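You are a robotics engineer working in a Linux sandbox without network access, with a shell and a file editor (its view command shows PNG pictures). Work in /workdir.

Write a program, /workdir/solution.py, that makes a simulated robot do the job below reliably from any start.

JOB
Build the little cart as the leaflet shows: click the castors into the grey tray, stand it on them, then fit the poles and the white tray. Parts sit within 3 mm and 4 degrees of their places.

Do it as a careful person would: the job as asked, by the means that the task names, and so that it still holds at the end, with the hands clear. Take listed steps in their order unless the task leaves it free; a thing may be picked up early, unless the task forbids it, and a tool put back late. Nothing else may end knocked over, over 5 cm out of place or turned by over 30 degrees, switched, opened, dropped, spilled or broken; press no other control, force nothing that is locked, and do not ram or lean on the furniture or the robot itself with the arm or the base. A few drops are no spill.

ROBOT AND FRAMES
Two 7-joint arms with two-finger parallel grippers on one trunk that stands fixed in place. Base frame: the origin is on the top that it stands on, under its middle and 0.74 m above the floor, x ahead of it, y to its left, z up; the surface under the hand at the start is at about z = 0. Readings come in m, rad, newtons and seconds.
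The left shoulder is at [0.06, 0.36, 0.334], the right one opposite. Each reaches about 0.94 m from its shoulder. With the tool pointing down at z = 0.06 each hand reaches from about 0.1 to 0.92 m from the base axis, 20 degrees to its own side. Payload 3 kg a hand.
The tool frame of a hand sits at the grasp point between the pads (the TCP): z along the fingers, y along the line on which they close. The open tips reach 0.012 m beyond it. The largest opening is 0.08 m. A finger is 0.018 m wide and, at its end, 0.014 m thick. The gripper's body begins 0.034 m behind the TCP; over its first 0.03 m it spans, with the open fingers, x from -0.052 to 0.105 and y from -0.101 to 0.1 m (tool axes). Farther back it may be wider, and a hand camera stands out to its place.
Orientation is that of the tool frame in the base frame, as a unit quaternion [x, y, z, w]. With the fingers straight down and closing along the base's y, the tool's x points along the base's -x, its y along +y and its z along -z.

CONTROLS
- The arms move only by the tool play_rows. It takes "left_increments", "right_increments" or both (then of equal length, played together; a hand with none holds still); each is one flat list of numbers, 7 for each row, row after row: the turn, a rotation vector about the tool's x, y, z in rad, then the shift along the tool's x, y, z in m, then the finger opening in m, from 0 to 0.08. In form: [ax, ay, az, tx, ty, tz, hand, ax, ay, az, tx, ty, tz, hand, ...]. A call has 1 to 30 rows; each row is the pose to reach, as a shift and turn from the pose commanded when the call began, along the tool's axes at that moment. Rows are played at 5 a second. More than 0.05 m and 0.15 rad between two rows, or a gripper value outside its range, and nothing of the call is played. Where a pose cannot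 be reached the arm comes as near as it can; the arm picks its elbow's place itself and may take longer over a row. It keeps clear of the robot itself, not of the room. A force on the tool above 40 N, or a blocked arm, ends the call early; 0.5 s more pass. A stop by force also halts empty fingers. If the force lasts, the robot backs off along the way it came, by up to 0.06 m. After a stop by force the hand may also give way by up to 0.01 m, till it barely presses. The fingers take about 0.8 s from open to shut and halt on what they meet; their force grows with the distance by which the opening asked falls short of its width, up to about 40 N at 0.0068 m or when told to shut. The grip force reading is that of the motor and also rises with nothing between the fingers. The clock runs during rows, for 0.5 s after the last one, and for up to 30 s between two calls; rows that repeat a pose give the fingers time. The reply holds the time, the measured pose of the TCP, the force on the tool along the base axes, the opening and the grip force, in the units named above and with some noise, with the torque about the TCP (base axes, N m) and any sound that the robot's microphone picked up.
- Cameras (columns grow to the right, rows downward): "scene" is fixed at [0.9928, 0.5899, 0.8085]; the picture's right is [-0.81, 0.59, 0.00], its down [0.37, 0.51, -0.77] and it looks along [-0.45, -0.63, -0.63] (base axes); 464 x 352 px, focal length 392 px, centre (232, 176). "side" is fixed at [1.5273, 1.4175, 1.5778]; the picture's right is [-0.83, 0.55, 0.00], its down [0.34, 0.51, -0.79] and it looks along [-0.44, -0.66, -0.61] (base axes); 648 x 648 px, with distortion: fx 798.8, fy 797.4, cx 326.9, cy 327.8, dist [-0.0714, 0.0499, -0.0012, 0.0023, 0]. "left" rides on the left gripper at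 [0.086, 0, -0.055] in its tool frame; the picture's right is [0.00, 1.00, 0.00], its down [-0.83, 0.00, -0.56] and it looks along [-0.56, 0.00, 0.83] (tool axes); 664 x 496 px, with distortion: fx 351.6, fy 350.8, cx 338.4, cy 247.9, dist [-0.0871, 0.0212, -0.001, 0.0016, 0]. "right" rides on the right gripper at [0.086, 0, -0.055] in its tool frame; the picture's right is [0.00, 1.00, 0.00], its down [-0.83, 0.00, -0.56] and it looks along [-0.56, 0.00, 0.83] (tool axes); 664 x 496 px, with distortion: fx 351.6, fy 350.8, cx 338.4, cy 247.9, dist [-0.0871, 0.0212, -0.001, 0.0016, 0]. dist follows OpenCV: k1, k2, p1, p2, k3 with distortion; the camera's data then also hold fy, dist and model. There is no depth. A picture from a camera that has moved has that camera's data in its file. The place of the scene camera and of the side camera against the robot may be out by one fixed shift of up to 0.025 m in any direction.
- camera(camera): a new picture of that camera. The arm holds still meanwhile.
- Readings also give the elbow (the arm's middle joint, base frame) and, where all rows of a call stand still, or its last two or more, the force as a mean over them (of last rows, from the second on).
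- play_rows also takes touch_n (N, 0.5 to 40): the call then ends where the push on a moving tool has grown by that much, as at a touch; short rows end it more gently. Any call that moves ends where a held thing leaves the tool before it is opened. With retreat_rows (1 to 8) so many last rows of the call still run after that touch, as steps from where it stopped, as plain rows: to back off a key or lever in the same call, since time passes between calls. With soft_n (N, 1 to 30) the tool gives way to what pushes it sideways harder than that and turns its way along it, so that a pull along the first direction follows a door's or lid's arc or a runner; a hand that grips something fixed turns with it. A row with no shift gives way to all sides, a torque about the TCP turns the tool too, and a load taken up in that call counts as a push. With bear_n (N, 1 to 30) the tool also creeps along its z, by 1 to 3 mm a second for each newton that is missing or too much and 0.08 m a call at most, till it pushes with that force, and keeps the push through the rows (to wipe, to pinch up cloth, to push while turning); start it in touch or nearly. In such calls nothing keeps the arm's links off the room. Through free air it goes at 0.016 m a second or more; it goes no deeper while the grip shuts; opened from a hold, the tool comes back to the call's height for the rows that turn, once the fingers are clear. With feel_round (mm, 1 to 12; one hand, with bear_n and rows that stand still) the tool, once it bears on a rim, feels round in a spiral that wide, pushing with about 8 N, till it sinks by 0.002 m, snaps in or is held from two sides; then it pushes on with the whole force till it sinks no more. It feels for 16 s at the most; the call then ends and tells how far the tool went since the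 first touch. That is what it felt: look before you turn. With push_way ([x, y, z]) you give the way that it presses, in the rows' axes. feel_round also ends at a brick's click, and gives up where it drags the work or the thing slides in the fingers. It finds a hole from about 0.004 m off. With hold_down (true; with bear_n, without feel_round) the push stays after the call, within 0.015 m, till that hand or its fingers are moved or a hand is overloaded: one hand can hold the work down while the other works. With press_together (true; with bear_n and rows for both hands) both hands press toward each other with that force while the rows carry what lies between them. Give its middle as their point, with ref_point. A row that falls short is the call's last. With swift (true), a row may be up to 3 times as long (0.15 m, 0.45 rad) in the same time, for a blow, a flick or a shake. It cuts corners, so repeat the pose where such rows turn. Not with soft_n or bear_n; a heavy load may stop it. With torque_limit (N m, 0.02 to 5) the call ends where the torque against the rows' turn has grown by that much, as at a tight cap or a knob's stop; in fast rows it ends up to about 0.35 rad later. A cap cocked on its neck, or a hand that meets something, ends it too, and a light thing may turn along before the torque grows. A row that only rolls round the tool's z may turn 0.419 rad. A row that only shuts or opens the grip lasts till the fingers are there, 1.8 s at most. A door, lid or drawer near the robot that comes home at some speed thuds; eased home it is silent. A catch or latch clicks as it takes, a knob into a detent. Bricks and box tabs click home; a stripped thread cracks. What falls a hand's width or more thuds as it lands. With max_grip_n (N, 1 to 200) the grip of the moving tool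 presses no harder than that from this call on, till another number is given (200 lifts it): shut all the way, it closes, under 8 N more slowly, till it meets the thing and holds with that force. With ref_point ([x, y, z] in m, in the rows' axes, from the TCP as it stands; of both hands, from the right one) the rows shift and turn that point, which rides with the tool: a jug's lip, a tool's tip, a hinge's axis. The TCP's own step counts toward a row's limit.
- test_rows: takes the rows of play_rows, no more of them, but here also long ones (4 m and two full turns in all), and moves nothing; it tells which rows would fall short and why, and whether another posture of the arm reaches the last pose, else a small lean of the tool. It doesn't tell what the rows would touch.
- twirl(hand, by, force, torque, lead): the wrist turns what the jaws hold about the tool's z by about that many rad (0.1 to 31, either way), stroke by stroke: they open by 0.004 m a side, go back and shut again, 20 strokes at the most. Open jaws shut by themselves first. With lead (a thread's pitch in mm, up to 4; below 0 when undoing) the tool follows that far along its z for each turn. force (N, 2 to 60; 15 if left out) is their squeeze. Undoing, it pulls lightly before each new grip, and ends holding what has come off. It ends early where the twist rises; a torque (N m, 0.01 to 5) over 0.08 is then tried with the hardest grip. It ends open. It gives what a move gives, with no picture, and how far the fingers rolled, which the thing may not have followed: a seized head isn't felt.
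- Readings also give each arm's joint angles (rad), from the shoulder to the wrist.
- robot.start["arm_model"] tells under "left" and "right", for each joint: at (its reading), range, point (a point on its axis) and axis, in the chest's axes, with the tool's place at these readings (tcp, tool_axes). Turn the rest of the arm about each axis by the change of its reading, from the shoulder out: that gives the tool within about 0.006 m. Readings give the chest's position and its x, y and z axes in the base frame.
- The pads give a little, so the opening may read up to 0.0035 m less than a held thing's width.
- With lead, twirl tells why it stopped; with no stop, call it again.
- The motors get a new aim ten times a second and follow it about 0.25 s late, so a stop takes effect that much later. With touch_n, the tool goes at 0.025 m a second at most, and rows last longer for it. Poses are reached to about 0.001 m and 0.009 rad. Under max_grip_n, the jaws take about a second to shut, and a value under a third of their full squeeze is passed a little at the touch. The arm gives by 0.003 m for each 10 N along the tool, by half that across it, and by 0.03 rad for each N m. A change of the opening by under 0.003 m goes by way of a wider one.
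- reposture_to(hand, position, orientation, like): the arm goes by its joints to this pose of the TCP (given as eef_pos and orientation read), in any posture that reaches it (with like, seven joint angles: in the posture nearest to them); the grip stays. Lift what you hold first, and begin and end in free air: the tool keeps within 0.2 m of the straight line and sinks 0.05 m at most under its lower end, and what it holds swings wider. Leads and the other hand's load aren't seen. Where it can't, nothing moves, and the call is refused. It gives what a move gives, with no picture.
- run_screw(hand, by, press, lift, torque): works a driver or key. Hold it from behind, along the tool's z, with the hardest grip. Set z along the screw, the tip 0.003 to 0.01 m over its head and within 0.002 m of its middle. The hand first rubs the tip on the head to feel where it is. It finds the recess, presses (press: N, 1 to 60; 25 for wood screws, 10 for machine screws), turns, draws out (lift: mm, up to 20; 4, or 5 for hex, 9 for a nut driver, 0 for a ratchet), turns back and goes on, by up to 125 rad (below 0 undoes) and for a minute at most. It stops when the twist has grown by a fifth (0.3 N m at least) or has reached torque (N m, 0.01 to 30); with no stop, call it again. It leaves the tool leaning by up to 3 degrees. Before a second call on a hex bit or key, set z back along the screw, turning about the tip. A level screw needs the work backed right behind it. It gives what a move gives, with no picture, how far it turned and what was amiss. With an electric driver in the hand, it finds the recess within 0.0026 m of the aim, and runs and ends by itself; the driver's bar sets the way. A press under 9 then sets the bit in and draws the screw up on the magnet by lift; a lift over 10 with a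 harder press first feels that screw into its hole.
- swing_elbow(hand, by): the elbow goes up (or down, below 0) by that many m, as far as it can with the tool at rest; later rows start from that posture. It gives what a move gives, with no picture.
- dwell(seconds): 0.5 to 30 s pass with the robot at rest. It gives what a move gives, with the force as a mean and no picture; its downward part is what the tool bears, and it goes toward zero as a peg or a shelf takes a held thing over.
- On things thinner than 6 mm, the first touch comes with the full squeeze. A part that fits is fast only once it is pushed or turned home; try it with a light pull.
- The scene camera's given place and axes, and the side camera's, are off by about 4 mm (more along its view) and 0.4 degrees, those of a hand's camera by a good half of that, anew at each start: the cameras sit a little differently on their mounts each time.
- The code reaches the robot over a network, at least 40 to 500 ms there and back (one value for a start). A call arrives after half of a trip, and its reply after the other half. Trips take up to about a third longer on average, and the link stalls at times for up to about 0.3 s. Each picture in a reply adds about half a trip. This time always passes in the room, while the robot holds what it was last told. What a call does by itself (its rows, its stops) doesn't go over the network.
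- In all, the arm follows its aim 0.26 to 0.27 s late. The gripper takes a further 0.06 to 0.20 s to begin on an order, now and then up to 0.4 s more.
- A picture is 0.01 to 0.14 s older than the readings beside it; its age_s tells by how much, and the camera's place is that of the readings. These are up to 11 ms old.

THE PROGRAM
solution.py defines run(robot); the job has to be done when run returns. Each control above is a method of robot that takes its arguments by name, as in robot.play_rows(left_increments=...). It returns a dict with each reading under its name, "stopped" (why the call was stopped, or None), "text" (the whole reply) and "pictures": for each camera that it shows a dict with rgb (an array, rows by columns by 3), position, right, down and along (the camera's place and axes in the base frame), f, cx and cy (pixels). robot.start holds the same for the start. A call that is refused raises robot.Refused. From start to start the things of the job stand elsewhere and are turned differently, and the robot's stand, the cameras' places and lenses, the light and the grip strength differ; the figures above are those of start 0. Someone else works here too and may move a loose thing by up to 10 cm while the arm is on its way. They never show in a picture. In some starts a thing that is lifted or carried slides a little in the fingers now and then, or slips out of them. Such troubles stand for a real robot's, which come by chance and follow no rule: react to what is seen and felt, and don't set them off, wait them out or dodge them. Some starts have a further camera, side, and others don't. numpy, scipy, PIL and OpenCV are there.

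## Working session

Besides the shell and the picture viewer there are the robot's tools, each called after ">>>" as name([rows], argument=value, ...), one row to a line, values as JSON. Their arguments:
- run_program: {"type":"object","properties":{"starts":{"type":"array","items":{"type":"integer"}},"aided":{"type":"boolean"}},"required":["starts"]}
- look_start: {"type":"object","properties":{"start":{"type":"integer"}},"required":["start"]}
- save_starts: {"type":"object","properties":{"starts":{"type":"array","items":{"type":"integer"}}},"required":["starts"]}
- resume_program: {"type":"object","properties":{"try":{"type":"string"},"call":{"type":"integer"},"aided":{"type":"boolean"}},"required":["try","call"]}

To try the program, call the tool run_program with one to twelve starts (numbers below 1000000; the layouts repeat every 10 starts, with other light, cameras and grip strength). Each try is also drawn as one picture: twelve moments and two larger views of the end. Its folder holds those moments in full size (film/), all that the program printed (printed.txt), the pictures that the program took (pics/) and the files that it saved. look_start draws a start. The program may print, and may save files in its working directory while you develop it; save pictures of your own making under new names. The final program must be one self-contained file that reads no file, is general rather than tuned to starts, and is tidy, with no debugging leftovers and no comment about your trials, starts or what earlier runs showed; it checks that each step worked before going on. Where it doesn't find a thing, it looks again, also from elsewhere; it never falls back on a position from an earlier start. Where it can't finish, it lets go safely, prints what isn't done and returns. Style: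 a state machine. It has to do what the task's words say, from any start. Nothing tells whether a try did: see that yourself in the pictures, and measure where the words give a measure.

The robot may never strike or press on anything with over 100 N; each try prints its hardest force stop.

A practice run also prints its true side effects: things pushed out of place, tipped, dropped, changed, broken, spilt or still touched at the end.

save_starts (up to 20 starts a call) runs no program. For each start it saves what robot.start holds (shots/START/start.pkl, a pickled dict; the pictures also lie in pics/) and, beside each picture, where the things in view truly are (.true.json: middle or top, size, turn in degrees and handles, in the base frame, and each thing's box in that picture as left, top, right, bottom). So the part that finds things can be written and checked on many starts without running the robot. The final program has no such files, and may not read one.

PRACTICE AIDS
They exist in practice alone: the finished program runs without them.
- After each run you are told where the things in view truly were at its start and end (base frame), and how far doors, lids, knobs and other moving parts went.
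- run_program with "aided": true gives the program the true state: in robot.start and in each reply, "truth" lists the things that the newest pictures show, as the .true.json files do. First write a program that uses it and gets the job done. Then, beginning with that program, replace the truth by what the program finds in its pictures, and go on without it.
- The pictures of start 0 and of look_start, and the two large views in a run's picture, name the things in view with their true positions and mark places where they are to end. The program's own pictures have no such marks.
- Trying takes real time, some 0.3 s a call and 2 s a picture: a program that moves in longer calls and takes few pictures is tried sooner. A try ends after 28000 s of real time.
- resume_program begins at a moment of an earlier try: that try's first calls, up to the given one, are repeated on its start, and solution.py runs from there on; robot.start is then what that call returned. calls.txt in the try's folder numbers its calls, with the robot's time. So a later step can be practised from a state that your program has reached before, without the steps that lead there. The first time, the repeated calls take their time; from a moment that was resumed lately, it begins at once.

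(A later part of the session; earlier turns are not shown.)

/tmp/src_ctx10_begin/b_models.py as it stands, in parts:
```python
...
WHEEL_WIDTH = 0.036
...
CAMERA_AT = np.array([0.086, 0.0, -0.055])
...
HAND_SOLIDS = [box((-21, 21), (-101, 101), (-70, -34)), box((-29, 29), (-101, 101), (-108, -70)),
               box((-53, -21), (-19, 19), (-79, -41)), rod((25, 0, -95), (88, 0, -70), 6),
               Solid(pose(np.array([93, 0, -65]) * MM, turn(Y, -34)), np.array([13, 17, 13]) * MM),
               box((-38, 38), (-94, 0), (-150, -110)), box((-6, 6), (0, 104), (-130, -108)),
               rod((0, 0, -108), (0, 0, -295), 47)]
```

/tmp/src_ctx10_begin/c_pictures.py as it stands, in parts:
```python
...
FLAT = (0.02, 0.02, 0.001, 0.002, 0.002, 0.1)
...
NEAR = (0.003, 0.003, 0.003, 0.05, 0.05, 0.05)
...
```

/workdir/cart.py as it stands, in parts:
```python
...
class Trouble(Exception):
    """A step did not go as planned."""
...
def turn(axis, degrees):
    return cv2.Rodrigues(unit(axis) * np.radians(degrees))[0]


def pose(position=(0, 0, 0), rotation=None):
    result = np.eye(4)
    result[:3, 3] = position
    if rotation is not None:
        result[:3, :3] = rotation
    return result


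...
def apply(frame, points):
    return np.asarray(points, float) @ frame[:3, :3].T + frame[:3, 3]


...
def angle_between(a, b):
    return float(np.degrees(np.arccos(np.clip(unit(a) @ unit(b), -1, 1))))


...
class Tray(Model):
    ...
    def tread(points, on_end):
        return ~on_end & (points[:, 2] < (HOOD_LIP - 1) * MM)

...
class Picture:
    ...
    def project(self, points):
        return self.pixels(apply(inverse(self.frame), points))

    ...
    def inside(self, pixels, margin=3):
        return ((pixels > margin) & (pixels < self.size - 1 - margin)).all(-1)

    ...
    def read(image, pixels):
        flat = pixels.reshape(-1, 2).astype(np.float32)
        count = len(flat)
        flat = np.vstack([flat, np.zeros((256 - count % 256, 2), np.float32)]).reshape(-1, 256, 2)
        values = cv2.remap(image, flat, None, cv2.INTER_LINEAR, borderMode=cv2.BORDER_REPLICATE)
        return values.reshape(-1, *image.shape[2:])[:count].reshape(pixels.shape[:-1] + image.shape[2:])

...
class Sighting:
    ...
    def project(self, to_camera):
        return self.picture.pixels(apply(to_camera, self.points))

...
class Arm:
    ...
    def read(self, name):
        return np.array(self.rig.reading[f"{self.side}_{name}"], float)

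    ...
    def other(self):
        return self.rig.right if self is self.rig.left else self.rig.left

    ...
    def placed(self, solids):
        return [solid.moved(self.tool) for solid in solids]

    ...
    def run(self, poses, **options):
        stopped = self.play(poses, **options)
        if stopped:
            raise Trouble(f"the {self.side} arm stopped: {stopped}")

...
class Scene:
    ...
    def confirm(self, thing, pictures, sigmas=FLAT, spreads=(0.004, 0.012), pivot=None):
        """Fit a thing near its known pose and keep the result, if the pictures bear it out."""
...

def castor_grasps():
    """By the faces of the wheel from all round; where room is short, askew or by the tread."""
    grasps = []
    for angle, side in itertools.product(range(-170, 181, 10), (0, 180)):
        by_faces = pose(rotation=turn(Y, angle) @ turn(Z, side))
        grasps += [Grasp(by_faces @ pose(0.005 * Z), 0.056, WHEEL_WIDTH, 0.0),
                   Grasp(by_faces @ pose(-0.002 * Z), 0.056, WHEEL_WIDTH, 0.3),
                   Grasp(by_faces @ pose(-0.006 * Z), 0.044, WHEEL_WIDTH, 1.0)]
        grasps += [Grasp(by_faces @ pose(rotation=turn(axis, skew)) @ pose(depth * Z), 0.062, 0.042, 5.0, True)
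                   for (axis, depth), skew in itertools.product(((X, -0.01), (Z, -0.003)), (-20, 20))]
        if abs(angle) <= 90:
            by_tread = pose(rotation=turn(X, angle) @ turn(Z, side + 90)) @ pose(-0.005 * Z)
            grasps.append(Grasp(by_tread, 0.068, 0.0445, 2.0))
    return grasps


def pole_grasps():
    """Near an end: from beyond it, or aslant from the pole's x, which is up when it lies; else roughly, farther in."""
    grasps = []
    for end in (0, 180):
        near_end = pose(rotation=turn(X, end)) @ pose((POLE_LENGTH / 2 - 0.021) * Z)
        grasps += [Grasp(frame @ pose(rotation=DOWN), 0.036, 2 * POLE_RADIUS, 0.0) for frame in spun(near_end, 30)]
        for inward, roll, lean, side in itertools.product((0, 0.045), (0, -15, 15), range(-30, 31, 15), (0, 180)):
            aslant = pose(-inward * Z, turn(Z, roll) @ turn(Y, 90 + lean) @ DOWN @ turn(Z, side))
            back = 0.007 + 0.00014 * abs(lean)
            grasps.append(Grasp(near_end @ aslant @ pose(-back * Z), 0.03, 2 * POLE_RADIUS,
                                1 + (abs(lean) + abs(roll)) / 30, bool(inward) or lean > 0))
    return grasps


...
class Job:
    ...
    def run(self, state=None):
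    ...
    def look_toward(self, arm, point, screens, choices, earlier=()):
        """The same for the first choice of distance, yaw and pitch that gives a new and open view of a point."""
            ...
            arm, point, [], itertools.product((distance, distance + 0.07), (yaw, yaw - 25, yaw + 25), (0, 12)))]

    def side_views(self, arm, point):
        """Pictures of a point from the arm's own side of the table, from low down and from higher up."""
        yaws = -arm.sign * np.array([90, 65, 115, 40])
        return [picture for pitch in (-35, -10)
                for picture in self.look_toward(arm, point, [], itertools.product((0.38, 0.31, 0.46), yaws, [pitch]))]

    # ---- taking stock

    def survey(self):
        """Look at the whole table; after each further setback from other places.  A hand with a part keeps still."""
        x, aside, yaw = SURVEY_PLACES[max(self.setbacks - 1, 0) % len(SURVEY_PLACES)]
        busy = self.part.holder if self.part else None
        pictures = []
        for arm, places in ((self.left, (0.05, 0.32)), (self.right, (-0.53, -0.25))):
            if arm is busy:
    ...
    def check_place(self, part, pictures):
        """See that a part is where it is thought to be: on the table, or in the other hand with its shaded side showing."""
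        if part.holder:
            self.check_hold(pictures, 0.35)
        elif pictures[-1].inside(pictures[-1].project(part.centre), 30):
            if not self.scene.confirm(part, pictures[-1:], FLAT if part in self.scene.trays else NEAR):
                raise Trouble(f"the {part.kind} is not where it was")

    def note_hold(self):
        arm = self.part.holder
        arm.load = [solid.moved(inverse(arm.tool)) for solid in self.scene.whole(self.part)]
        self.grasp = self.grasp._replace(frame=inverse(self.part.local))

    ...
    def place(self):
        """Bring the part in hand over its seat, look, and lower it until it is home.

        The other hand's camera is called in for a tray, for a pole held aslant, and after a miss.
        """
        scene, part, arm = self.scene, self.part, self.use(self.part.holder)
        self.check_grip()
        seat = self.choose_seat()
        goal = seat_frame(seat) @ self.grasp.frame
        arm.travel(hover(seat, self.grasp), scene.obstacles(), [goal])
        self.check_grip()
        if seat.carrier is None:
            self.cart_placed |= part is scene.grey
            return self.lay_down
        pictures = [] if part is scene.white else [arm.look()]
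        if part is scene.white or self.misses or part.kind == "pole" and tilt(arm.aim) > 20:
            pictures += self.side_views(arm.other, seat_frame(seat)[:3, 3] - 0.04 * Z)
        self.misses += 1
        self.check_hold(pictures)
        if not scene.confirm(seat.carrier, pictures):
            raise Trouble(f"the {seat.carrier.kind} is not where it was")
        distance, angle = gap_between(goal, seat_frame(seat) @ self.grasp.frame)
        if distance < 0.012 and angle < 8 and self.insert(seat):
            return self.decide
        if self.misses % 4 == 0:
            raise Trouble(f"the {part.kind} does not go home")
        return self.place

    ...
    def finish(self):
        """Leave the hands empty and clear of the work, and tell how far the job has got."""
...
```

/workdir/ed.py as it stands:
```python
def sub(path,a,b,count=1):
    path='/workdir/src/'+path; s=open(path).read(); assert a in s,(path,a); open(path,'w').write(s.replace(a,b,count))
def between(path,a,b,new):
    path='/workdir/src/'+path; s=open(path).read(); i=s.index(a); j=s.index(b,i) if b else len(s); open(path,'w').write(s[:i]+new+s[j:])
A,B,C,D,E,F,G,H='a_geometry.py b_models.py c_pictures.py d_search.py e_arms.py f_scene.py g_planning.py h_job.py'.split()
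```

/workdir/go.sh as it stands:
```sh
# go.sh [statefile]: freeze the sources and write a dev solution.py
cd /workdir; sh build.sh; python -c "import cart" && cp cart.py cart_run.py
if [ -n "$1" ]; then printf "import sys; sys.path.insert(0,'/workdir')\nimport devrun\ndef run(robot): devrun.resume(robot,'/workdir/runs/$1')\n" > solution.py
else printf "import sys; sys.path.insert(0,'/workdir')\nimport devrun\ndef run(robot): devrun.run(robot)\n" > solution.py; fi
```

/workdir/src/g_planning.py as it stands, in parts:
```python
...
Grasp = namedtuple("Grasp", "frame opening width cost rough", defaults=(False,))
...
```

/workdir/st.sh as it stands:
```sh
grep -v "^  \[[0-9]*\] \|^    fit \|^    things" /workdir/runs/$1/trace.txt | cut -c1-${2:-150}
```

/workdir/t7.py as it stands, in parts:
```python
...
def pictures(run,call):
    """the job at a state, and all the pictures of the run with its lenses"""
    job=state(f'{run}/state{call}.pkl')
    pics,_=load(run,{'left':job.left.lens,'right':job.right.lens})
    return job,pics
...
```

View /workdir/v/a.png

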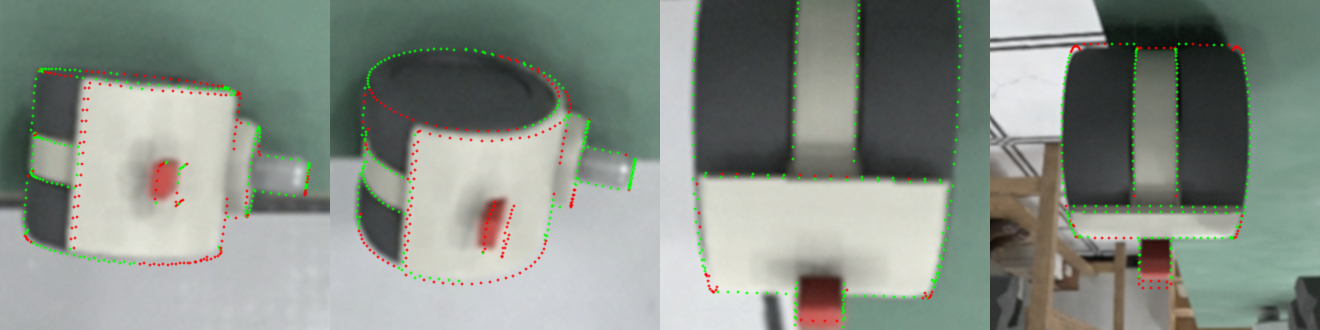

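```bash
cd /workdir; cat > /tmp/e3.py <<'EOF'
from ed import *
between(H,'    def side_views(','    # ---- taking stock','''    def side_views(self, arm, point):
        """Pictures of a point from the arm's own side of the table and past the other hand, from low down and higher up."""
        yaws, screens = -arm.sign * np.array([90, 65, 115, 40]), arm.other.placed(HAND_SOLIDS)
        return [picture for pitch in (-35, -10)
                for picture in self.look_toward(arm, point, screens, itertools.product((0.38, 0.31, 0.46), yaws, [pitch]))]

''')
between(H,'        elif pictures[-1].inside(','    def note_hold','''        elif pictures[-1].inside(pictures[-1].project(part.centre), 30):
            sigmas = FLAT if part in self.scene.trays else NEAR
            if not self.scene.confirm(part, pictures[-1:], sigmas):
                raise Trouble(f"the {part.kind} is not where it was")
            self.scene.confirm(part, pictures, sigmas)

''')
between(G,'def castor_grasps():','def pole_grasps','''def castor_grasps():
    """By the faces of the wheel from all round; where room is short, askew or by the tread.

    Those are shunned from which the camera sees the wheel alone, and not how the stem points.
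    """
    grasps = []
    for angle, side in itertools.product(range(-170, 181, 10), (0, 180)):
        by_faces = pose(rotation=turn(Y, angle) @ turn(Z, side))
        blind = 2.0 * (angle_between(apply(by_faces, CAMERA_AT), -Z) < 30)
        grasps += [Grasp(by_faces @ pose(0.005 * Z), 0.056, WHEEL_WIDTH, blind),
                   Grasp(by_faces @ pose(-0.002 * Z), 0.056, WHEEL_WIDTH, blind + 0.3),
                   Grasp(by_faces @ pose(-0.006 * Z), 0.044, WHEEL_WIDTH, blind + 1)]
        grasps += [Grasp(by_faces @ pose(rotation=turn(axis, skew)) @ pose(depth * Z), 0.062, 0.042, 7.0, True)
                   for (axis, depth), skew in itertools.product(((X, -0.01), (Z, -0.003)), (-20, 20))]
        if abs(angle) <= 90:
            by_tread = pose(rotation=turn(X, angle) @ turn(Z, side + 90)) @ pose(-0.005 * Z)
            grasps.append(Grasp(by_tread, 0.068, 0.0445, 4.0))
    return grasps


''')
sub(H,'''        if self.misses % 4 == 0:
            raise Trouble(f"the {part.kind} does not go home")
''','''        if self.misses % 3 == 0:
            self.snags += 1
            raise Trouble(f"the {part.kind} does not go home")
''')
EOF
PYTHONPATH=. python /tmp/e3.py; cat t37.py; time python t37.py
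```

```text
from sim import *
for k in range(10):
    job=layout(k); sc=job.scene
    for c in sc.on(sc.board,'castor'):
        c.put(sc.grey.frame@sorted(sc.free_seats(sc.grey,CART_CASTOR_SEATS),key=lambda f:(sc.grey.frame@f)[:2,3].sum())[0],sc.grey)
    print('layout',k)
    for c in sc.on(None,'castor'):
        arm=job.use(job.arms_for(c.centre)[0]); show(job,arm,c)
layout 0
right castor [ 0.5575 -0.5259  0.0202] [ 0.8777 -0.4699  0.094 ] time 0.3 25.0 [1, 48, 192] 526
   tilts 15 15 yaws -28 0 (0.044, 0.036, 1.0) seat None [ 0.58   -0.55    0.0225] [0.9962 0.     0.0872]
layout 1
right castor [ 0.3272 -0.5213  0.0218] [-0.991   0.1194  0.0605] time 0.2 37.6 [2, 48, 192] 526
   tilts 3 5 yaws -7 0 (0.056, 0.036, 0.3) seat None [ 0.58   -0.55    0.0225] [-0.9962  0.      0.0872]
right castor [ 0.7076 -0.1942  0.0211] [0.1133 0.9712 0.2096] time 0.2 0.5 [2, 48, 192] 526
   tilts 32 70 yaws 83 -180 (0.056, 0.036, 2.3) seat grey tray [0.5676 0.0321 0.0683] [-0.0016  0.0002 -1.    ]
layout 2
layout 3
right castor [ 0.3343 -0.3587  0.0222] [-0.6956  0.0948 -0.7122] time 0.3 45.3 [2, 48, 192] 526
   tilts 20 21 yaws 173 -89 (0.062, 0.042, 7.0) seat None [ 0.34   -0.55    0.0225] [-0.     -0.7071 -0.7071]
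right castor [ 0.5422 -0.6092  0.0198] [ 0.5592 -0.8254  0.0775] time 0.4 31.3 [2, 48, 192] 526
   tilts 34 35 yaws 124 0 (0.056, 0.036, 0.3) seat None [ 0.52   -0.55    0.0225] [-0.9962  0.      0.0872]
layout 4
layout 5
right castor [ 0.4463 -0.5003  0.0317] [-0.0347 -0.4631 -0.8856] time 0.3 0.8 [2, 48, 207] 526
   tilts 22 50 yaws 86 180 (0.056, 0.036, 0.3) seat grey tray [0.5271 0.043  0.0692] [ 0.0004 -0.0006 -1.    ]
right castor [ 0.6937 -0.416   0.0196] [-0.0099 -0.9945  0.1042] time 0.3 33.2 [2, 48, 206] 526
   tilts 6 5 yaws 89 0 (0.044, 0.036, 1.0) seat None [ 0.58   -0.55    0.0225] [-0.9962  0.      0.0872]
layout 6
right castor [ 0.3716 -0.6096  0.0202] [-0.7327 -0.6765  0.0736] time 0.2 47.9 [1, 48, 192] 526
   tilts 24 25 yaws 43 0 (0.056, 0.036, 0.3) seat None [ 0.52   -0.55    0.0225] [-0.9962  0.      0.0872]
layout 7
right castor [ 0.5797 -0.3332  0.0206] [-0.9734  0.1345  0.1857] time 0.4 0.9 [2, 48, 192] 526
   tilts 31 70 yaws 172 178 (0.044, 0.036, 3.0) seat grey tray [ 0.5424 -0.0042  0.0685] [-0.0006 -0.0002 -1.    ]
right castor [ 0.4493 -0.5488  0.0306] [-0.0591 -0.4651 -0.8833] time 0.4 0.9 [2, 48, 192] 526
   tilts 22 50 yaws 83 178 (0.056, 0.036, 0.3) seat grey tray [ 0.5424 -0.0042  0.0685] [-0.0006 -0.0002 -1.    ]
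layout 8
right castor [ 0.5506 -0.5488  0.0194] [ 0.8706 -0.4808  0.1042] time 0.4 34.4 [1, 48, 207] 526
   tilts 14 15 yaws -29 0 (0.056, 0.036, 0.3) seat None [ 0.58   -0.55    0.0225] [0.9962 0.     0.0872]
layout 9
right castor [ 0.3731 -0.5931  0.0196] [-0.7328 -0.6484  0.2064] time 0.4 56.1 [1, 48, 192] 526
   tilts 22 15 yaws 42 0 (0.056, 0.036, 0.3) seat None [ 0.58   -0.55    0.0225] [-0.9962  0.      0.0872]
real	5m19.642s
user	5m17.287s
sys	0m0.189s
```

```bash
cd /workdir; cat > /tmp/e4.py <<'EOF'
from ed import *
between(H,'    def run(self, state=None):','    # ---- moving and looking','''    def run(self):
        state = self.survey
        for _ in range(self.MOST_STEPS):
            try:
                state = state()
            except Trouble as trouble:
                self.setbacks += 1
                print(f"{state.__name__}: {trouble}")
                state = self.recover if self.setbacks <= self.MOST_SETBACKS else None
            if state is None:
                break
        self.finish()

''')
EOF
PYTHONPATH=. python /tmp/e4.py; echo '{}' > drops; sh go.sh; python -m pyflakes cart.py; python -m pycodestyle --version; grep -v '# dev$' cart.py > /tmp/f.py; awk 'length>120' /tmp/f.py | wc -l; python - <<'EOF'
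import re,ast
s=open('/tmp/f.py').read(); t=ast.parse(s)
names=set()
for n in ast.walk(t):
    if isinstance(n,(ast.FunctionDef,ast.ClassDef)): names.add(n.name)
    if isinstance(n,ast.Name) and isinstance(n.ctx,ast.Store): names.add(n.id)
    if isinstance(n,ast.Attribute) and isinstance(n.ctx,ast.Store): names.add(n.attr)
print([n for n in names if len(re.findall(r'\b'+n+r'\b',s))<2])
EOF
```

```text
28
['WHEEL', 'STEM_TIP', 'RED']
python3.13: No module named pyflakes
python3.13: No module named pycodestyle
```

>>> run_program(starts=[31,32,33,34,38,40])

```text
start 31: the program ran to its end; ended at 1127 s after 395 calls; force stops 0; side effects: none; picture: runs/031_start31/film.png
truly, at the start (base frame, m): grey cart tray middle [0.5, -0.093, 0.021], turned 90.0 degrees; cart pole middle [0.465, -0.443, 0.099], turned 0.0 degrees; cart pole middle [0.465, -0.363, 0.099], turned 0.0 degrees; cart pole middle [0.395, -0.443, 0.099], turned 0.0 degrees; cart pole middle [0.395, -0.363, 0.099], turned 0.0 degrees; white cart tray middle [0.497, 0.304, 0.021], turned 136.0 degrees; castor middle [0.615, -0.443, 0.043], turned 90.0 degrees; castor middle [0.709, -0.185, 0.021], turned -6.0 degrees; castor middle [0.535, -0.443, 0.043], turned 90.0 degrees; castor middle [0.319, -0.521, 0.021], turned 83.0 degrees; cart parts board middle [0.51, -0.403, 0.02], turned 90.0 degrees; cart leaflet middle [0.17, -0.068, 0.133], turned 86.0 degrees
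truly, at the end (base frame, m): grey cart tray middle [0.479, -0.07, 0.068], turned -90.0 degrees; cart pole middle [0.401, 0.053, 0.155], turned 0.0 degrees; cart pole middle [0.401, -0.193, 0.155], turned 0.0 degrees; cart pole middle [0.557, 0.053, 0.155], turned 0.0 degrees; cart pole middle [0.557, -0.193, 0.155], turned 0.0 degrees; white cart tray middle [0.479, -0.07, 0.245], turned 90.0 degrees; castor middle [0.391, 0.053, 0.029], turned -91.0 degrees; castor middle [0.547, -0.193, 0.029], turned -89.0 degrees; castor middle [0.547, 0.053, 0.029], turned -90.0 degrees; castor middle [0.391, -0.193, 0.029], turned -91.0 degrees; cart parts board middle [0.51, -0.403, 0.02], turned 90.0 degrees
place: the right arm stopped: stopped in row 11 (right hand): the held thing left the tool; fetch_castor: there is no way to take a castor; fetch_white_tray: the white tray is not where it was; The cart is built. | t 1126.7 calls 395

start 32: the program ran to its end; ended at 694 s after 272 calls; force stops 0; side effects: none; picture: runs/031_start32/film.png
truly, at the start (base frame, m): grey cart tray middle [0.483, -0.058, 0.021], turned 84.0 degrees; cart pole middle [0.465, -0.443, 0.099], turned 0.0 degrees; cart pole middle [0.465, -0.363, 0.099], turned 0.0 degrees; cart pole middle [0.395, -0.443, 0.099], turned 0.0 degrees; cart pole middle [0.395, -0.363, 0.099], turned 0.0 degrees; white cart tray middle [0.567, 0.244, 0.021], turned 4.0 degrees; castor middle [0.615, -0.443, 0.043], turned 90.0 degrees; castor middle [0.615, -0.363, 0.043], turned 90.0 degrees; castor middle [0.535, -0.443, 0.043], turned 90.0 degrees; castor middle [0.535, -0.363, 0.043], turned 90.0 degrees; cart parts board middle [0.51, -0.403, 0.02], turned 90.0 degrees
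truly, at the end (base frame, m): grey cart tray middle [0.48, -0.07, 0.068], turned -90.0 degrees; cart pole middle [0.402, 0.053, 0.155], turned -93.0 degrees; cart pole middle [0.402, -0.193, 0.155], turned 0.0 degrees; cart pole middle [0.558, -0.193, 0.155], turned 0.0 degrees; cart pole middle [0.558, 0.053, 0.155], turned 0.0 degrees; white cart tray middle [0.48, -0.07, 0.245], turned -90.0 degrees; castor middle [0.548, 0.053, 0.029], turned -90.0 degrees; castor middle [0.392, 0.053, 0.029], turned -90.0 degrees; castor middle [0.548, -0.193, 0.029], turned -90.0 degrees; castor middle [0.392, -0.193, 0.029], turned -90.0 degrees; cart parts board middle [0.51, -0.403, 0.02], turned 90.0 degrees
place: the right arm stopped: stopped in row 20 (right hand): the held thing left the tool; The cart is built. | t 694.3 calls 272

start 33: the program ran to its end; ended at 1012 s after 366 calls; force stops 0; side effects: none; picture: runs/031_start33/film.png
truly, at the start (base frame, m): grey cart tray middle [0.489, -0.087, 0.021], turned 90.0 degrees; cart pole middle [0.465, -0.443, 0.099], turned 0.0 degrees; cart pole middle [0.465, -0.363, 0.099], turned 0.0 degrees; cart pole middle [0.395, -0.443, 0.099], turned 0.0 degrees; cart pole middle [0.395, -0.363, 0.099], turned 0.0 degrees; white cart tray middle [0.531, 0.264, 0.021], turned 124.0 degrees; castor middle [0.615, -0.443, 0.043], turned 90.0 degrees; castor middle [0.328, -0.358, 0.016], turned -99.0 degrees; castor middle [0.535, -0.443, 0.043], turned 90.0 degrees; castor middle [0.547, -0.617, 0.021], turned -146.0 degrees; cart parts board middle [0.51, -0.403, 0.02], turned 90.0 degrees
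truly, at the end (base frame, m): grey cart tray middle [0.48, -0.091, 0.068], turned -90.0 degrees; cart pole middle [0.402, 0.032, 0.155], turned 0.0 degrees; cart pole middle [0.402, -0.214, 0.155], turned 0.0 degrees; cart pole middle [0.558, 0.032, 0.155], turned 0.0 degrees; cart pole middle [0.557, -0.214, 0.155], turned 0.0 degrees; white cart tray middle [0.48, -0.091, 0.245], turned 90.0 degrees; castor middle [0.392, 0.033, 0.029], turned -91.0 degrees; castor middle [0.391, -0.214, 0.029], turned -90.0 degrees; castor middle [0.548, 0.032, 0.029], turned -90.0 degrees; castor middle [0.547, -0.214, 0.029], turned -90.0 degrees; cart parts board middle [0.51, -0.403, 0.02], turned 90.0 degrees
place: the grey tray is not where it was; fetch_castor: the castor is not where it was; The cart is built. | t 1012.4 calls 366

start 34: the program ran to its end; ended at 683 s after 246 calls; force stops 0; side effects: none; picture: runs/031_start34/film.png
truly, at the start (base frame, m): grey cart tray middle [0.468, -0.078, 0.021], turned 91.0 degrees; cart pole middle [0.465, -0.443, 0.099], turned 0.0 degrees; cart pole middle [0.465, -0.363, 0.099], turned 0.0 degrees; cart pole middle [0.395, -0.443, 0.099], turned 0.0 degrees; cart pole middle [0.395, -0.363, 0.099], turned 0.0 degrees; white cart tray middle [0.512, 0.326, 0.021], turned 25.0 degrees; castor middle [0.615, -0.443, 0.043], turned 90.0 degrees; castor middle [0.615, -0.363, 0.043], turned 90.0 degrees; castor middle [0.535, -0.443, 0.043], turned 90.0 degrees; castor middle [0.535, -0.363, 0.043], turned 90.0 degrees; cart parts board middle [0.51, -0.403, 0.02], turned 90.0 degrees; cart leaflet middle [0.201, -0.009, 0.133], turned 91.0 degrees
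truly, at the end (base frame, m): grey cart tray middle [0.477, -0.07, 0.068], turned -90.0 degrees; cart pole middle [0.398, 0.052, 0.155], turned -1.0 degrees; cart pole middle [0.399, -0.194, 0.155], turned 0.0 degrees; cart pole middle [0.554, 0.053, 0.155], turned 0.0 degrees; cart pole middle [0.555, -0.193, 0.155], turned 0.0 degrees; white cart tray middle [0.477, -0.071, 0.245], turned 90.0 degrees; castor middle [0.544, 0.053, 0.029], turned -90.0 degrees; castor middle [0.388, 0.052, 0.029], turned -90.0 degrees; castor middle [0.545, -0.193, 0.029], turned -90.0 degrees; castor middle [0.389, -0.194, 0.029], turned -90.0 degrees; cart parts board middle [0.51, -0.403, 0.02], turned 90.0 degrees
hand_over: the left arm stopped: stopped in row 21 (left hand): the held thing left the to; The cart is built. | t 682.7 calls 246

start 38: the program ran to its end; ended at 807 s after 298 calls; force stops 0; side effects: none; picture: runs/031_start38/film.png
truly, at the start (base frame, m): grey cart tray middle [0.469, -0.074, 0.021], turned 88.0 degrees; cart pole middle [0.465, -0.443, 0.099], turned 0.0 degrees; cart pole middle [0.465, -0.363, 0.099], turned 0.0 degrees; cart pole middle [0.395, -0.443, 0.099], turned 0.0 degrees; cart pole middle [0.395, -0.363, 0.099], turned 0.0 degrees; white cart tray middle [0.573, 0.276, 0.021], turned -81.0 degrees; castor middle [0.615, -0.443, 0.043], turned 90.0 degrees; castor middle [0.615, -0.363, 0.043], turned 90.0 degrees; castor middle [0.535, -0.443, 0.043], turned 90.0 degrees; castor middle [0.559, -0.554, 0.021], turned -120.0 degrees; cart parts board middle [0.51, -0.403, 0.02], turned 90.0 degrees; cart leaflet middle [0.213, 0.02, 0.133], turned 94.0 degrees
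truly, at the end (base frame, m): grey cart tray middle [0.479, -0.071, 0.068], turned 90.0 degrees; cart pole middle [0.401, 0.052, 0.155], turned 0.0 degrees; cart pole middle [0.401, -0.194, 0.155], turned 0.0 degrees; cart pole middle [0.557, -0.194, 0.155], turned -7.0 degrees; cart pole middle [0.557, 0.052, 0.155], turned 8.0 degrees; white cart tray middle [0.479, -0.071, 0.245], turned -90.0 degrees; castor middle [0.411, -0.194, 0.029], turned 90.0 degrees; castor middle [0.567, -0.194, 0.029], turned 90.0 degrees; castor middle [0.566, 0.052, 0.029], turned 89.0 degrees; castor middle [0.41, 0.052, 0.029], turned 90.0 degrees; cart parts board middle [0.51, -0.403, 0.02], turned 90.0 degrees
fetch_grey_tray: the grey tray has slipped out of the fingers; The cart is built. | t 806.4 calls 298

start 40: the program ran to its end; ended at 738 s after 272 calls; force stops 0; side effects: none; picture: runs/031_start40/film.png
truly, at the start (base frame, m): grey cart tray middle [0.459, -0.073, 0.021], turned 84.0 degrees; cart pole middle [0.465, -0.443, 0.099], turned 0.0 degrees; cart pole middle [0.465, -0.363, 0.099], turned 0.0 degrees; cart pole middle [0.395, -0.443, 0.099], turned 0.0 degrees; cart pole middle [0.395, -0.363, 0.099], turned 0.0 degrees; white cart tray middle [0.488, 0.26, 0.021], turned 114.0 degrees; castor middle [0.615, -0.443, 0.043], turned 90.0 degrees; castor middle [0.615, -0.363, 0.043], turned 90.0 degrees; castor middle [0.566, -0.53, 0.021], turned -118.0 degrees; castor middle [0.535, -0.363, 0.043], turned 90.0 degrees; cart parts board middle [0.51, -0.403, 0.02], turned 90.0 degrees; cart leaflet middle [0.175, -0.068, 0.133], turned 90.0 degrees
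truly, at the end (base frame, m): grey cart tray middle [0.481, -0.068, 0.068], turned -90.0 degrees; cart pole middle [0.403, 0.056, 0.155], turned 0.0 degrees; cart pole middle [0.402, -0.19, 0.155], turned 0.0 degrees; cart pole middle [0.559, 0.055, 0.155], turned 0.0 degrees; cart pole middle [0.558, -0.191, 0.155], turned 0.0 degrees; white cart tray middle [0.481, -0.067, 0.245], turned 90.0 degrees; castor middle [0.549, 0.055, 0.029], turned -91.0 degrees; castor middle [0.393, 0.056, 0.029], turned -90.0 degrees; castor middle [0.548, -0.191, 0.029], turned -90.0 degrees; castor middle [0.392, -0.19, 0.029], turned -90.0 degrees; cart parts board middle [0.51, -0.403, 0.02], turned 90.0 degrees
left_eef_pos: [0.4485, 0.4301, 0.3814]; left_orientation: [0.383, 0.924, -0.001, -0.001]; left_wrist_force: [-0.4, -0.2, -1.1]; left_torque: [0.0, -0.01, 0.02]; left_grip_width: 0.0799; left_finger_force: 0.2; The cart is built. | t 737.5 calls 272
```

```bash
cd /workdir; sh st.sh 031_start31 160 | grep -v "  miss\|hold 1 0.[89]"
```

```text
== survey call 0 pic 0 t 0 real 0 cpu 1
== calibrate_cameras call 9 pic 4 t 16 real 57 cpu 19
calibrated 0.9323037308108257
calibrated 0.9304619076829509
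== fetch_castor call 31 pic 14 t 83 real 132 cpu 28
plan right castor [ 0.6156 -0.4431  0.0515] tilts 0 0 0.0 [ 0.4119 -0.2162  0.069 ]
== place call 40 pic 16 t 116 real 157 cpu 30
  high 0.6 True [-0.8 -0.4  0.6]
== fetch_castor call 47 pic 17 t 128 real 173 cpu 31
plan right castor [ 0.5352 -0.4434  0.0514] tilts 10 10 0.3 [ 0.569  -0.2159  0.069 ]
== place call 56 pic 19 t 151 real 196 cpu 33
  high -0.4 True [-1.4  0.5  6.4]
== fetch_castor call 63 pic 20 t 164 real 212 cpu 34
stray [ 0.697  -0.192   0.0205] [ 0.7082 -0.1946  0.019 ] [0.1057 0.9713 0.2132] 0.7155738135412114
stray [ 0.3264 -0.5204  0.0205] [ 0.328  -0.5223  0.021 ] [-0.9928  0.1068  0.0533] 0.7741348162594031
plan right castor [ 0.328  -0.5223  0.021 ] tilts 3 5 0.3 [ 0.28   -0.55    0.0225]
== place call 80 pic 26 t 241 real 376 cpu 93
new seat [ 0.34   -0.55    0.0225]
== lay_down call 81 pic 26 t 277 real 559 cpu 211
  laid [ 0.3396 -0.55    0.0202] [-0.7036  0.7059  0.0817]
== survey call 84 pic 26 t 282 real 567 cpu 211
== fetch_castor call 95 pic 30 t 307 real 595 cpu 217
stray [ 0.697  -0.192   0.0205] [ 0.7094 -0.1947  0.0189] [0.0822 0.9725 0.2177] 0.7089411536834256
stray [ 0.3367 -0.5503  0.0205] [ 0.3392 -0.5508  0.0205] [-0.7075  0.702   0.0816] 0.6622935978250711
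plan right castor [ 0.3392 -0.5508  0.0205] tilts 25 70 2.3 [0.5697 0.0295 0.0695]
== place call 135 pic 35 t 379 real 672 cpu 231
place: the right arm stopped: stopped in row 11 (right hand): the held thing left the tool; the commanded pose is now the measured one
== recover call 136 pic 35 t 383 real 679 cpu 233
== survey call 136 pic 35 t 383 real 679 cpu 233
== fetch_castor call 150 pic 39 t 408 real 708 cpu 237
stray [ 0.6993 -0.1904  0.0205] [ 0.7093 -0.1949  0.0187] [0.0814 0.9726 0.2176] 0.7070523865947909
stray [ 0.41   -0.598   0.0205] [ 0.4081 -0.5945  0.0189] [ 0.6439 -0.7651  0.0062] 0.7419527794412275
plan right castor [ 0.7093 -0.1949  0.0187] tilts 33 70 3.0 [0.5696 0.0297 0.0694]
== place call 184 pic 45 t 501 real 844 cpu 299
  high 0.5 True [-1.3  0.8  8.7]
== fetch_castor call 191 pic 46 t 516 real 867 cpu 300
fetch_castor: there is no way to take a castor
== recover call 193 pic 46 t 555 real 968 cpu 376
== survey call 193 pic 46 t 555 real 968 cpu 376
== fetch_castor call 202 pic 50 t 599 real 1000 cpu 381
stray [ 0.4105 -0.5985  0.0205] [ 0.4083 -0.5932  0.0187] [ 0.6143 -0.7889 -0.0179] 0.7418412317318935
plan right castor [ 0.4083 -0.5932  0.0187] tilts 19 70 4.0 [0.4123 0.0285 0.0693]
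== place call 223 pic 54 t 651 real 1045 cpu 394
new seat [ 0.6302 -0.4517  0.0519]
    hold 1 0.77 [ 0.1 -0.  -1.2] 1.2
    hold 4 0.77 [ 0.1 -0.  -1.2] 1.2
  high -0.6 False [0.1 0.1 0.6]
== fetch_castor call 231 pic 55 t 692 real 1100 cpu 418
plan right castor [ 0.63   -0.452   0.0522] tilts 0 0 0.0 [0.4123 0.0285 0.0693]
== place call 239 pic 57 t 712 real 1117 cpu 421
== place call 242 pic 58 t 723 real 1131 cpu 423
    hold 1 0.68 [ 0.3 -0.4  0.6] 0.5
    hold 4 0.68 [ 0.3 -0.4  0.6] 0.5
    hold 36 0.69 [ 0.3 -0.4  0.6] 0.4
  high 0.2 True [ 0.6 -0.3 -0.5]
== fetch_grey_tray call 253 pic 61 t 758 real 1183 cpu 439
plan left grey tray [ 0.5019 -0.0931  0.0006] tilts 0 90 0 [ 0.52 -0.04  0.14]
== hand_over call 265 pic 63 t 787 real 1207 cpu 442
    hold 1 0.49 [-0.8 -1.8  1.7] 1.1
    hold 4 0.5 [ 0.6 -1.9  1.8] 0.7
    hold 36 0.5 [ 0.6 -1.9  1.8] 0.7
    hold 1 0.6 [-1.4  0.4 -2. ] 0.6
    hold 4 0.6 [-1.4  0.4 -2. ] 0.6
    hold 36 0.6 [-1.4  0.4 -2.1] 0.6
== place call 275 pic 65 t 830 real 1291 cpu 461
== lay_down call 277 pic 65 t 842 real 1314 cpu 462
  laid [ 0.4799 -0.0697  0.0906] [-0.0023 -0.0006  1.    ]
== survey call 280 pic 65 t 850 real 1323 cpu 462
== fetch_pole call 294 pic 69 t 877 real 1353 cpu 467
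plan right pole [ 0.4649 -0.3633  0.1   ] tilts 0 0 0.0 [ 0.4009 -0.1924  0.1555]
== place call 302 pic 71 t 902 real 1377 cpu 473
  high -0.8 False [0.1 0.3 1.7]
== fetch_pole call 309 pic 72 t 915 real 1394 cpu 474
plan right pole [ 0.4654 -0.4436  0.0999] tilts 0 0 0.0 [0.4024 0.0532 0.1557]
== place call 317 pic 74 t 933 real 1416 cpu 479
  high -1.6 False [ 0.9 -1.5  1.9]
== fetch_pole call 324 pic 75 t 948 real 1438 cpu 480
plan right pole [ 0.3953 -0.3635  0.1   ] tilts 0 0 0.0 [ 0.5579 -0.1938  0.1561]
== place call 332 pic 77 t 966 real 1460 cpu 483
  high -1.2 False [0.3 0.4 4.8]
== fetch_pole call 339 pic 78 t 980 real 1483 cpu 484
plan right pole [ 0.3954 -0.4436  0.1   ] tilts 0 0 0.0 [0.5578 0.052  0.1562]
== place call 347 pic 80 t 996 real 1501 cpu 487
  high -1.7 False [ 0.5 -0.7  2.9]
== fetch_white_tray call 354 pic 81 t 1011 real 1521 cpu 488
plan left white tray [0.4965 0.3029 0.0405] tilts 0 0 0.0 [ 0.4802 -0.0702  0.2672]
fetch_white_tray: the white tray is not where it was
== recover call 359 pic 83 t 1027 real 1536 cpu 489
== survey call 359 pic 83 t 1027 real 1536 cpu 489
level [0.4644 0.2478 0.0407] [-0.0006  0.0009  1.    ] 0.8880918419441733
== fetch_white_tray call 368 pic 87 t 1046 real 1568 cpu 499
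plan left white tray [0.4644 0.2478 0.0407] tilts 0 0 0.0 [ 0.4787 -0.07    0.2665]
== place call 377 pic 89 t 1077 real 1598 cpu 500
    hold 1 0.72 [-0.7 -0.7 -1.3] 0.3
    hold 4 0.72 [-0.7 -0.7 -1.3] 0.3
    hold 36 0.72 [-0.7 -0.7 -1.3] 0.3
  high 0.3 False [ 0.  -0.5 -1.9]
== inspect call 387 pic 91 t 1107 real 1655 cpu 512
  gaps [0.4542 0.2316 0.3733 0.596 ] [-0.      0.      0.1774]
== finish call 394 pic 93 t 1120 real 1670 cpu 513
The cart is built.
```

```bash
cd /workdir; sh st.sh 031_start33 160 | grep -v "  miss\|hold 1 0.[89]" | head -80; grep -B12 -A3 "felt" runs/031_start40/trace.txt | cut -c1-420
```

```text
== survey call 0 pic 0 t 0 real 0 cpu 1
== calibrate_cameras call 9 pic 4 t 18 real 69 cpu 20
calibrated 0.9520729972111829
calibrated 0.9500436268809593
== fetch_castor call 31 pic 14 t 90 real 140 cpu 29
plan right castor [ 0.615  -0.4432  0.0522] tilts 0 0 0.3 [ 0.4016 -0.2102  0.0689]
== place call 40 pic 16 t 124 real 167 cpu 31
  high -0.7 True [1.  1.4 1.7]
== fetch_castor call 47 pic 17 t 138 real 183 cpu 32
plan right castor [ 0.5347 -0.4433  0.0522] tilts 9 10 0.3 [ 0.5573 -0.2099  0.0695]
== place call 56 pic 19 t 161 real 204 cpu 34
  high -0.2 True [ 0.4 -0.1  1.4]
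== fetch_castor call 63 pic 20 t 175 real 221 cpu 35
stray [ 0.5422 -0.6108  0.0205] [ 0.542  -0.6098  0.0199] [ 0.5569 -0.8271  0.0766] 0.8192245633181289
stray [ 0.3302 -0.3591  0.0207] [ 0.3344 -0.3594  0.0224] [-0.6956  0.095  -0.7122] 0.8486174108675566
plan right castor [ 0.3344 -0.3594  0.0224] tilts 21 21 7.0 [ 0.28   -0.49    0.0225]
== place call 95 pic 26 t 278 real 440 cpu 118
== lay_down call 104 pic 26 t 296 real 466 cpu 121
  laid [ 0.28   -0.4901  0.0245] [ 0.5004  0.5021 -0.7053]
== survey call 107 pic 26 t 302 real 472 cpu 121
== fetch_castor call 117 pic 30 t 326 real 507 cpu 126
stray [ 0.5417 -0.6112  0.0205] [ 0.5422 -0.6099  0.0195] [ 0.5542 -0.8281  0.0841] 0.8073167218604298
stray [ 0.285  -0.4921  0.0205] [ 0.2829 -0.4934  0.0218] [ 0.4573  0.5453 -0.7025] 0.818447953261011
plan right castor [ 0.2829 -0.4934  0.0218] tilts 25 70 2.3 [0.4021 0.0351 0.0688]
== place call 153 pic 36 t 414 real 610 cpu 151
    hold 1 0.74 [ 0.8 -0.2  1.5] 1.3
    hold 4 0.74 [ 0.8 -0.2  1.5] 1.3
place: the grey tray is not where it was
== recover call 163 pic 37 t 432 real 638 cpu 155
== survey call 163 pic 37 t 432 real 638 cpu 155
== place call 168 pic 39 t 446 real 661 cpu 157
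    hold 1 0.49 [ 0.1  0.2 -0.1] 0.6
    hold 4 0.49 [ 0.1  0.2 -0.1] 0.6
    hold 36 0.76 [-2.5  0.  -0.3] 5.2
  high 0.2 True [-0.5  1.   1.3]
== fetch_castor call 180 pic 42 t 489 real 730 cpu 172
stray [ 0.5403 -0.5721  0.0205] [ 0.5425 -0.6096  0.0205] [ 0.5569 -0.828   0.0661] 0.8656468061091676
plan right castor [ 0.5425 -0.6096  0.0205] tilts 34 35 1.0 [ 0.58   -0.61    0.0225]
fetch_castor: the castor is not where it was
== recover call 189 pic 46 t 542 real 809 cpu 211
== survey call 189 pic 46 t 542 real 809 cpu 211
== fetch_castor call 200 pic 50 t 570 real 838 cpu 215
stray [ 0.6268 -0.6017  0.0205] [ 0.6267 -0.6017  0.019 ] [ 0.4887 -0.848   0.2053] 0.832070433123549
plan right castor [ 0.6267 -0.6017  0.019 ] tilts 52 50 1.0 [ 0.6337 -0.4479  0.0519]
== place call 213 pic 54 t 616 real 890 cpu 231
  high -0.7 False [0.2 0.1 0.6]
== fetch_castor call 220 pic 55 t 632 real 913 cpu 233
plan right castor [ 0.6331 -0.4485  0.0527] tilts 0 0 0.0 [0.5572 0.0352 0.0689]
== place call 228 pic 57 t 650 real 932 cpu 235
  high 0.3 True [-0.6 -1.3  4.2]
== fetch_grey_tray call 235 pic 58 t 668 real 958 cpu 236
plan left grey tray [ 0.4891 -0.0879  0.001 ] tilts 0 90 0 [ 0.52 -0.04  0.14]
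== hand_over call 246 pic 60 t 700 real 993 cpu 239
    hold 1 0.64 [-0.9 -1.1  0.1] 0.5
    hold 4 0.64 [-0.9 -1.1  0.1] 0.5
    hold 36 0.64 [-0.9 -1.1  0.1] 0.5
    hold 1 0.59 [-1.9 -0.3  0.6] 0.4
    hold 4 0.59 [-1.9 -0.3  0.6] 0.4
    hold 36 0.6 [-0.4 -0.3  0.7] 0.2
== place call 256 pic 62 t 746 real 1072 cpu 260
== lay_down call 258 pic 62 t 760 real 1091 cpu 261
  laid [ 0.4816 -0.0899  0.0895] [-0.0016  0.0034  1.    ]
== survey call 261 pic 62 t 768 real 1099 cpu 261
== fetch_pole call 271 pic 66 t 793 real 1122 cpu 266
plan right pole [ 0.4651 -0.3635  0.1002] tilts 0 0 0.0 [ 0.4031 -0.2131  0.1552]
== place call 279 pic 68 t 820 real 1144 cpu 272
  high -0.5 False [-0.2  0.3  0.5]
== fetch_pole call 286 pic 69 t 834 real 1160 cpu 273
plan right pole [ 0.4651 -0.4435  0.0999] tilts 0 0 0.0 [0.4033 0.0321 0.1559]
== place call 294 pic 71 t 852 real 1177 cpu 276
  high -1.2 False [ 1.7 -2.3  3.4]
== fetch_pole call 301 pic 72 t 868 real 1194 cpu 277
plan right pole [ 0.3951 -0.3636  0.0998] tilts 0 0 0.0 [ 0.5581 -0.2142  0.1563]
== place call 309 pic 74 t 888 real 1212 cpu 280
  high -1.0 False [-1.5 -0.9  5.6]
== fetch_pole call 316 pic 75 t 902 real 1227 cpu 281
plan right pole [ 0.3952 -0.4436  0.1   ] tilts 0 0 0.0 [0.5594 0.032  0.1562]
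== place call 324 pic 77 t 920 real 1243 cpu 284
  high -2.2 False [ 0.8 -0.4  0.6]
== fetch_white_tray call 331 pic 78 t 936 real 1263 cpu 284
    fit castor pic33 [0.9] moved 0.4 0.7 -> [ 577.17 -550.78   20.51] yaw -0.61 z [0.9823 0.0006 0.1871]
    fit castor pic33 [0.9] moved 0.2 0.2 -> [ 577.01 -550.78   20.67] yaw -0.76 z [ 0.9828 -0.0001  0.1846]
    fit castor pic34 [0.85] moved 0.4 0.6 -> [ 577.36 -550.64   20.6 ] yaw -0.40 z [0.9808 0.0003 0.1951]
    fit castor pic34 [0.86] moved 0.1 0.3 -> [ 577.22 -550.65   20.59] yaw -0.11 z [0.9816 0.0005 0.1909]
== place call 121 pic 35 t 350 real 542 cpu 118
    hold 1 0.76 [-0.1 -0.1  0.6] 1.0
    hold 4 0.76 [-0.1 -0.1  0.6] 1.0
    fit board pic35 [0.98] moved 1.5 0.1 -> [ 509.98 -403.29    1.18] yaw 0.16 z [ 0.0007 -0.0002  1.    ]
  miss [-0.5 -0.2 16. ]
  [126] play_ r 363.9 {'touch_n': 5.0} stopped in row 5 (right hand): the force on the tool changed by as muc [0.6301, -0.3513, 0.0661] F [0.1, -0.3, 1.1] [-0.02, 0.02, 0.0] g 0.0356 
  high 12.8 False [ 0.1 -0.3  1.1]
  [127] play_ r 369.0 {'bear_n': 5.0, 'feel_round': 3, 'push_way': [-0.9344086536403688, 0.006072490903922007, 0.35615108150364383]} stopped in row 2 (right hand): it sank and bears again, or is held fro [0.6298, -0.353, 0.0538] F [0.0, -0.3, 0.0] [-0.05, 0.02, 0.02] g 0.0356 ['the right tool went since the first touch: [-0.0004, -0.0016, -0.012]']
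  felt [-1.  -1.7  0.5] False t: 369.0
left_eef_pos: [0.4485, 0.4301, 0.3814]
left_orientation: [0.383, 0.924, -0.001, -0.001]
left_wrist_force: [-0.4, -0.2, -1.1]
```

```bash
cd /workdir; for r in 32 34 38; do sh st.sh 031_start$r 160 | grep -v "  miss\|hold 1 0.[89]" | grep -B3 -A14 "^[a-z_]*: "; echo; done; grep -A12 "== place call 153" runs/031_start33/trace.txt | cut -c1-200
```

```text
== fetch_pole call 149 pic 40 t 403 real 616 cpu 83
plan right pole [ 0.4651 -0.4431  0.0988] tilts 0 0 0.0 [0.4023 0.0527 0.155 ]
== place call 158 pic 42 t 428 real 643 cpu 88
place: the right arm stopped: stopped in row 20 (right hand): the held thing left the tool; the commanded pose is now the measured one
== recover call 159 pic 42 t 433 real 649 cpu 89
== survey call 159 pic 42 t 433 real 649 cpu 89
== seek_pole call 169 pic 46 t 456 real 677 cpu 93
pole guess [0.457  0.0461 0.0887] [-0.3706  0.9104  0.184 ] 2.8319514768812333
pole fit [0.456  0.0486 0.0879] [-0.3642  0.9097  0.1995] 0.7632892236848117
== fetch_pole call 185 pic 52 t 491 real 719 cpu 100
plan right pole [0.456  0.0486 0.0879] tilts 4 75 1.5 [0.4024 0.0525 0.155 ]
== place call 202 pic 54 t 526 real 752 cpu 105
    hold 1 0.59 [0.8 0.1 2.1] 0.7
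    hold 4 0.59 [0.8 0.1 2.1] 0.7
    hold 36 0.71 [1.6 0.2 1.5] 0.7
  high 0.1 False [ 0.6 -0.1  1.2]
== fetch_pole call 213 pic 57 t 557 real 799 cpu 115
plan right pole [ 0.3949 -0.3637  0.0988] tilts 0 0 0.0 [0.5592 0.0529 0.1548]

== fetch_grey_tray call 93 pic 26 t 258 real 344 cpu 46
plan left grey tray [ 0.4675 -0.0761  0.0007] tilts 0 90 0 [ 0.52 -0.04  0.14]
== hand_over call 104 pic 28 t 294 real 390 cpu 49
hand_over: the left arm stopped: stopped in row 21 (left hand): the held thing left the tool; the commanded pose is now the measured one
== recover call 105 pic 28 t 300 real 407 cpu 49
== survey call 105 pic 28 t 300 real 407 cpu 49
level [ 0.4492 -0.1012 -0.0001] [ 0.0002 -0.0008 -1.    ] 0.8006096293259343
== fetch_grey_tray call 114 pic 32 t 321 real 445 cpu 60
plan left grey tray [ 0.4492 -0.1012 -0.0001] tilts 0 90 0 [ 0.52 -0.04  0.14]
== hand_over call 124 pic 34 t 361 real 487 cpu 64
    hold 1 0.51 [-1.9 -1.7  1.6] 2.2
    hold 4 0.54 [ 2.5 -1.8  8.1] 1.9
    hold 36 0.54 [ 2.8 -1.8  8.3] 1.8
    hold 1 0.6 [-1.3 -1.6 -1.8] 1.2
    hold 4 0.6 [-1.3 -1.6 -1.8] 1.2
    hold 36 0.6 [-1.3 -1.6 -1.8] 1.2
== place call 134 pic 36 t 402 real 587 cpu 80
== lay_down call 140 pic 36 t 421 real 625 cpu 81

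  high 0.5 True [0.6 0.3 0.6]
== fetch_grey_tray call 135 pic 36 t 384 real 573 cpu 104
plan left grey tray [ 0.4699 -0.0749  0.0005] tilts 0 90 0 [ 0.52 -0.04  0.14]
fetch_grey_tray: the grey tray has slipped out of the fingers
== recover call 146 pic 38 t 416 real 607 cpu 107
== survey call 146 pic 38 t 416 real 607 cpu 107
level [ 0.4643 -0.0756  0.0002] [ 0.0002 -0.0003 -1.    ] 0.8605310804138823
== fetch_grey_tray call 156 pic 42 t 438 real 639 cpu 117
plan left grey tray [ 0.4643 -0.0756  0.0002] tilts 0 90 0 [ 0.52 -0.04  0.14]
== hand_over call 166 pic 44 t 474 real 673 cpu 120
    hold 1 0.59 [ 1.6 -1.1  1.2] 1.0
    hold 4 0.59 [ 1.6 -1.1  1.2] 1.0
    hold 36 0.63 [ 3.8 -1.1  2.5] 0.5
    hold 1 0.58 [-4.2 -0.1 -3. ] 0.4
    hold 4 0.58 [-4.2 -0.1 -3. ] 0.4
    hold 36 0.58 [-4.1 -0.  -3. ] 0.4
== place call 176 pic 46 t 513 real 762 cpu 135
== lay_down call 178 pic 46 t 526 real 794 cpu 135

== place call 153 pic 36 t 414 real 610 cpu 151
    hold 1 0.74 [ 0.8 -0.2  1.5] 1.3
    hold 4 0.74 [ 0.8 -0.2  1.5] 1.3
    fit grey tray pic36 [0.36, 0.36] moved 0.0 0.0 -> [489.35 -88.47   0.41] yaw 89.62 z [ 0.0004 -0.0005 -1.    ]
place: the grey tray is not where it was
== recover call 163 pic 37 t 432 real 638 cpu 155
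== survey call 163 pic 37 t 432 real 638 cpu 155
    fit grey tray pic38 [0.86] moved 0.5 0.0 -> [488.95 -88.25   0.21] yaw 89.65 z [ 0.0004 -0.0007 -1.    ]
    fit white tray pic38 [0.94] moved 0.5 0.1 -> [530.52 263.95  39.96] yaw -55.89 z [ 0.0003 -0.0016  1.    ]
    things boa@-[ 510. -403.    0.] gre@-[489. -88.   0.] whi@-[531. 264.  40.] cas@gr cas@gr pol@bo pol@bo cas@ri pol@bo pol@bo str@-[ 434. -435.   60.] str@-[ 377. -439.   60.] str@-[ 540. -572.   2
== place call 168 pic 39 t 446 real 661 cpu 157
    hold 1 0.49 [ 0.1  0.2 -0.1] 0.6
    hold 4 0.49 [ 0.1  0.2 -0.1] 0.6
```

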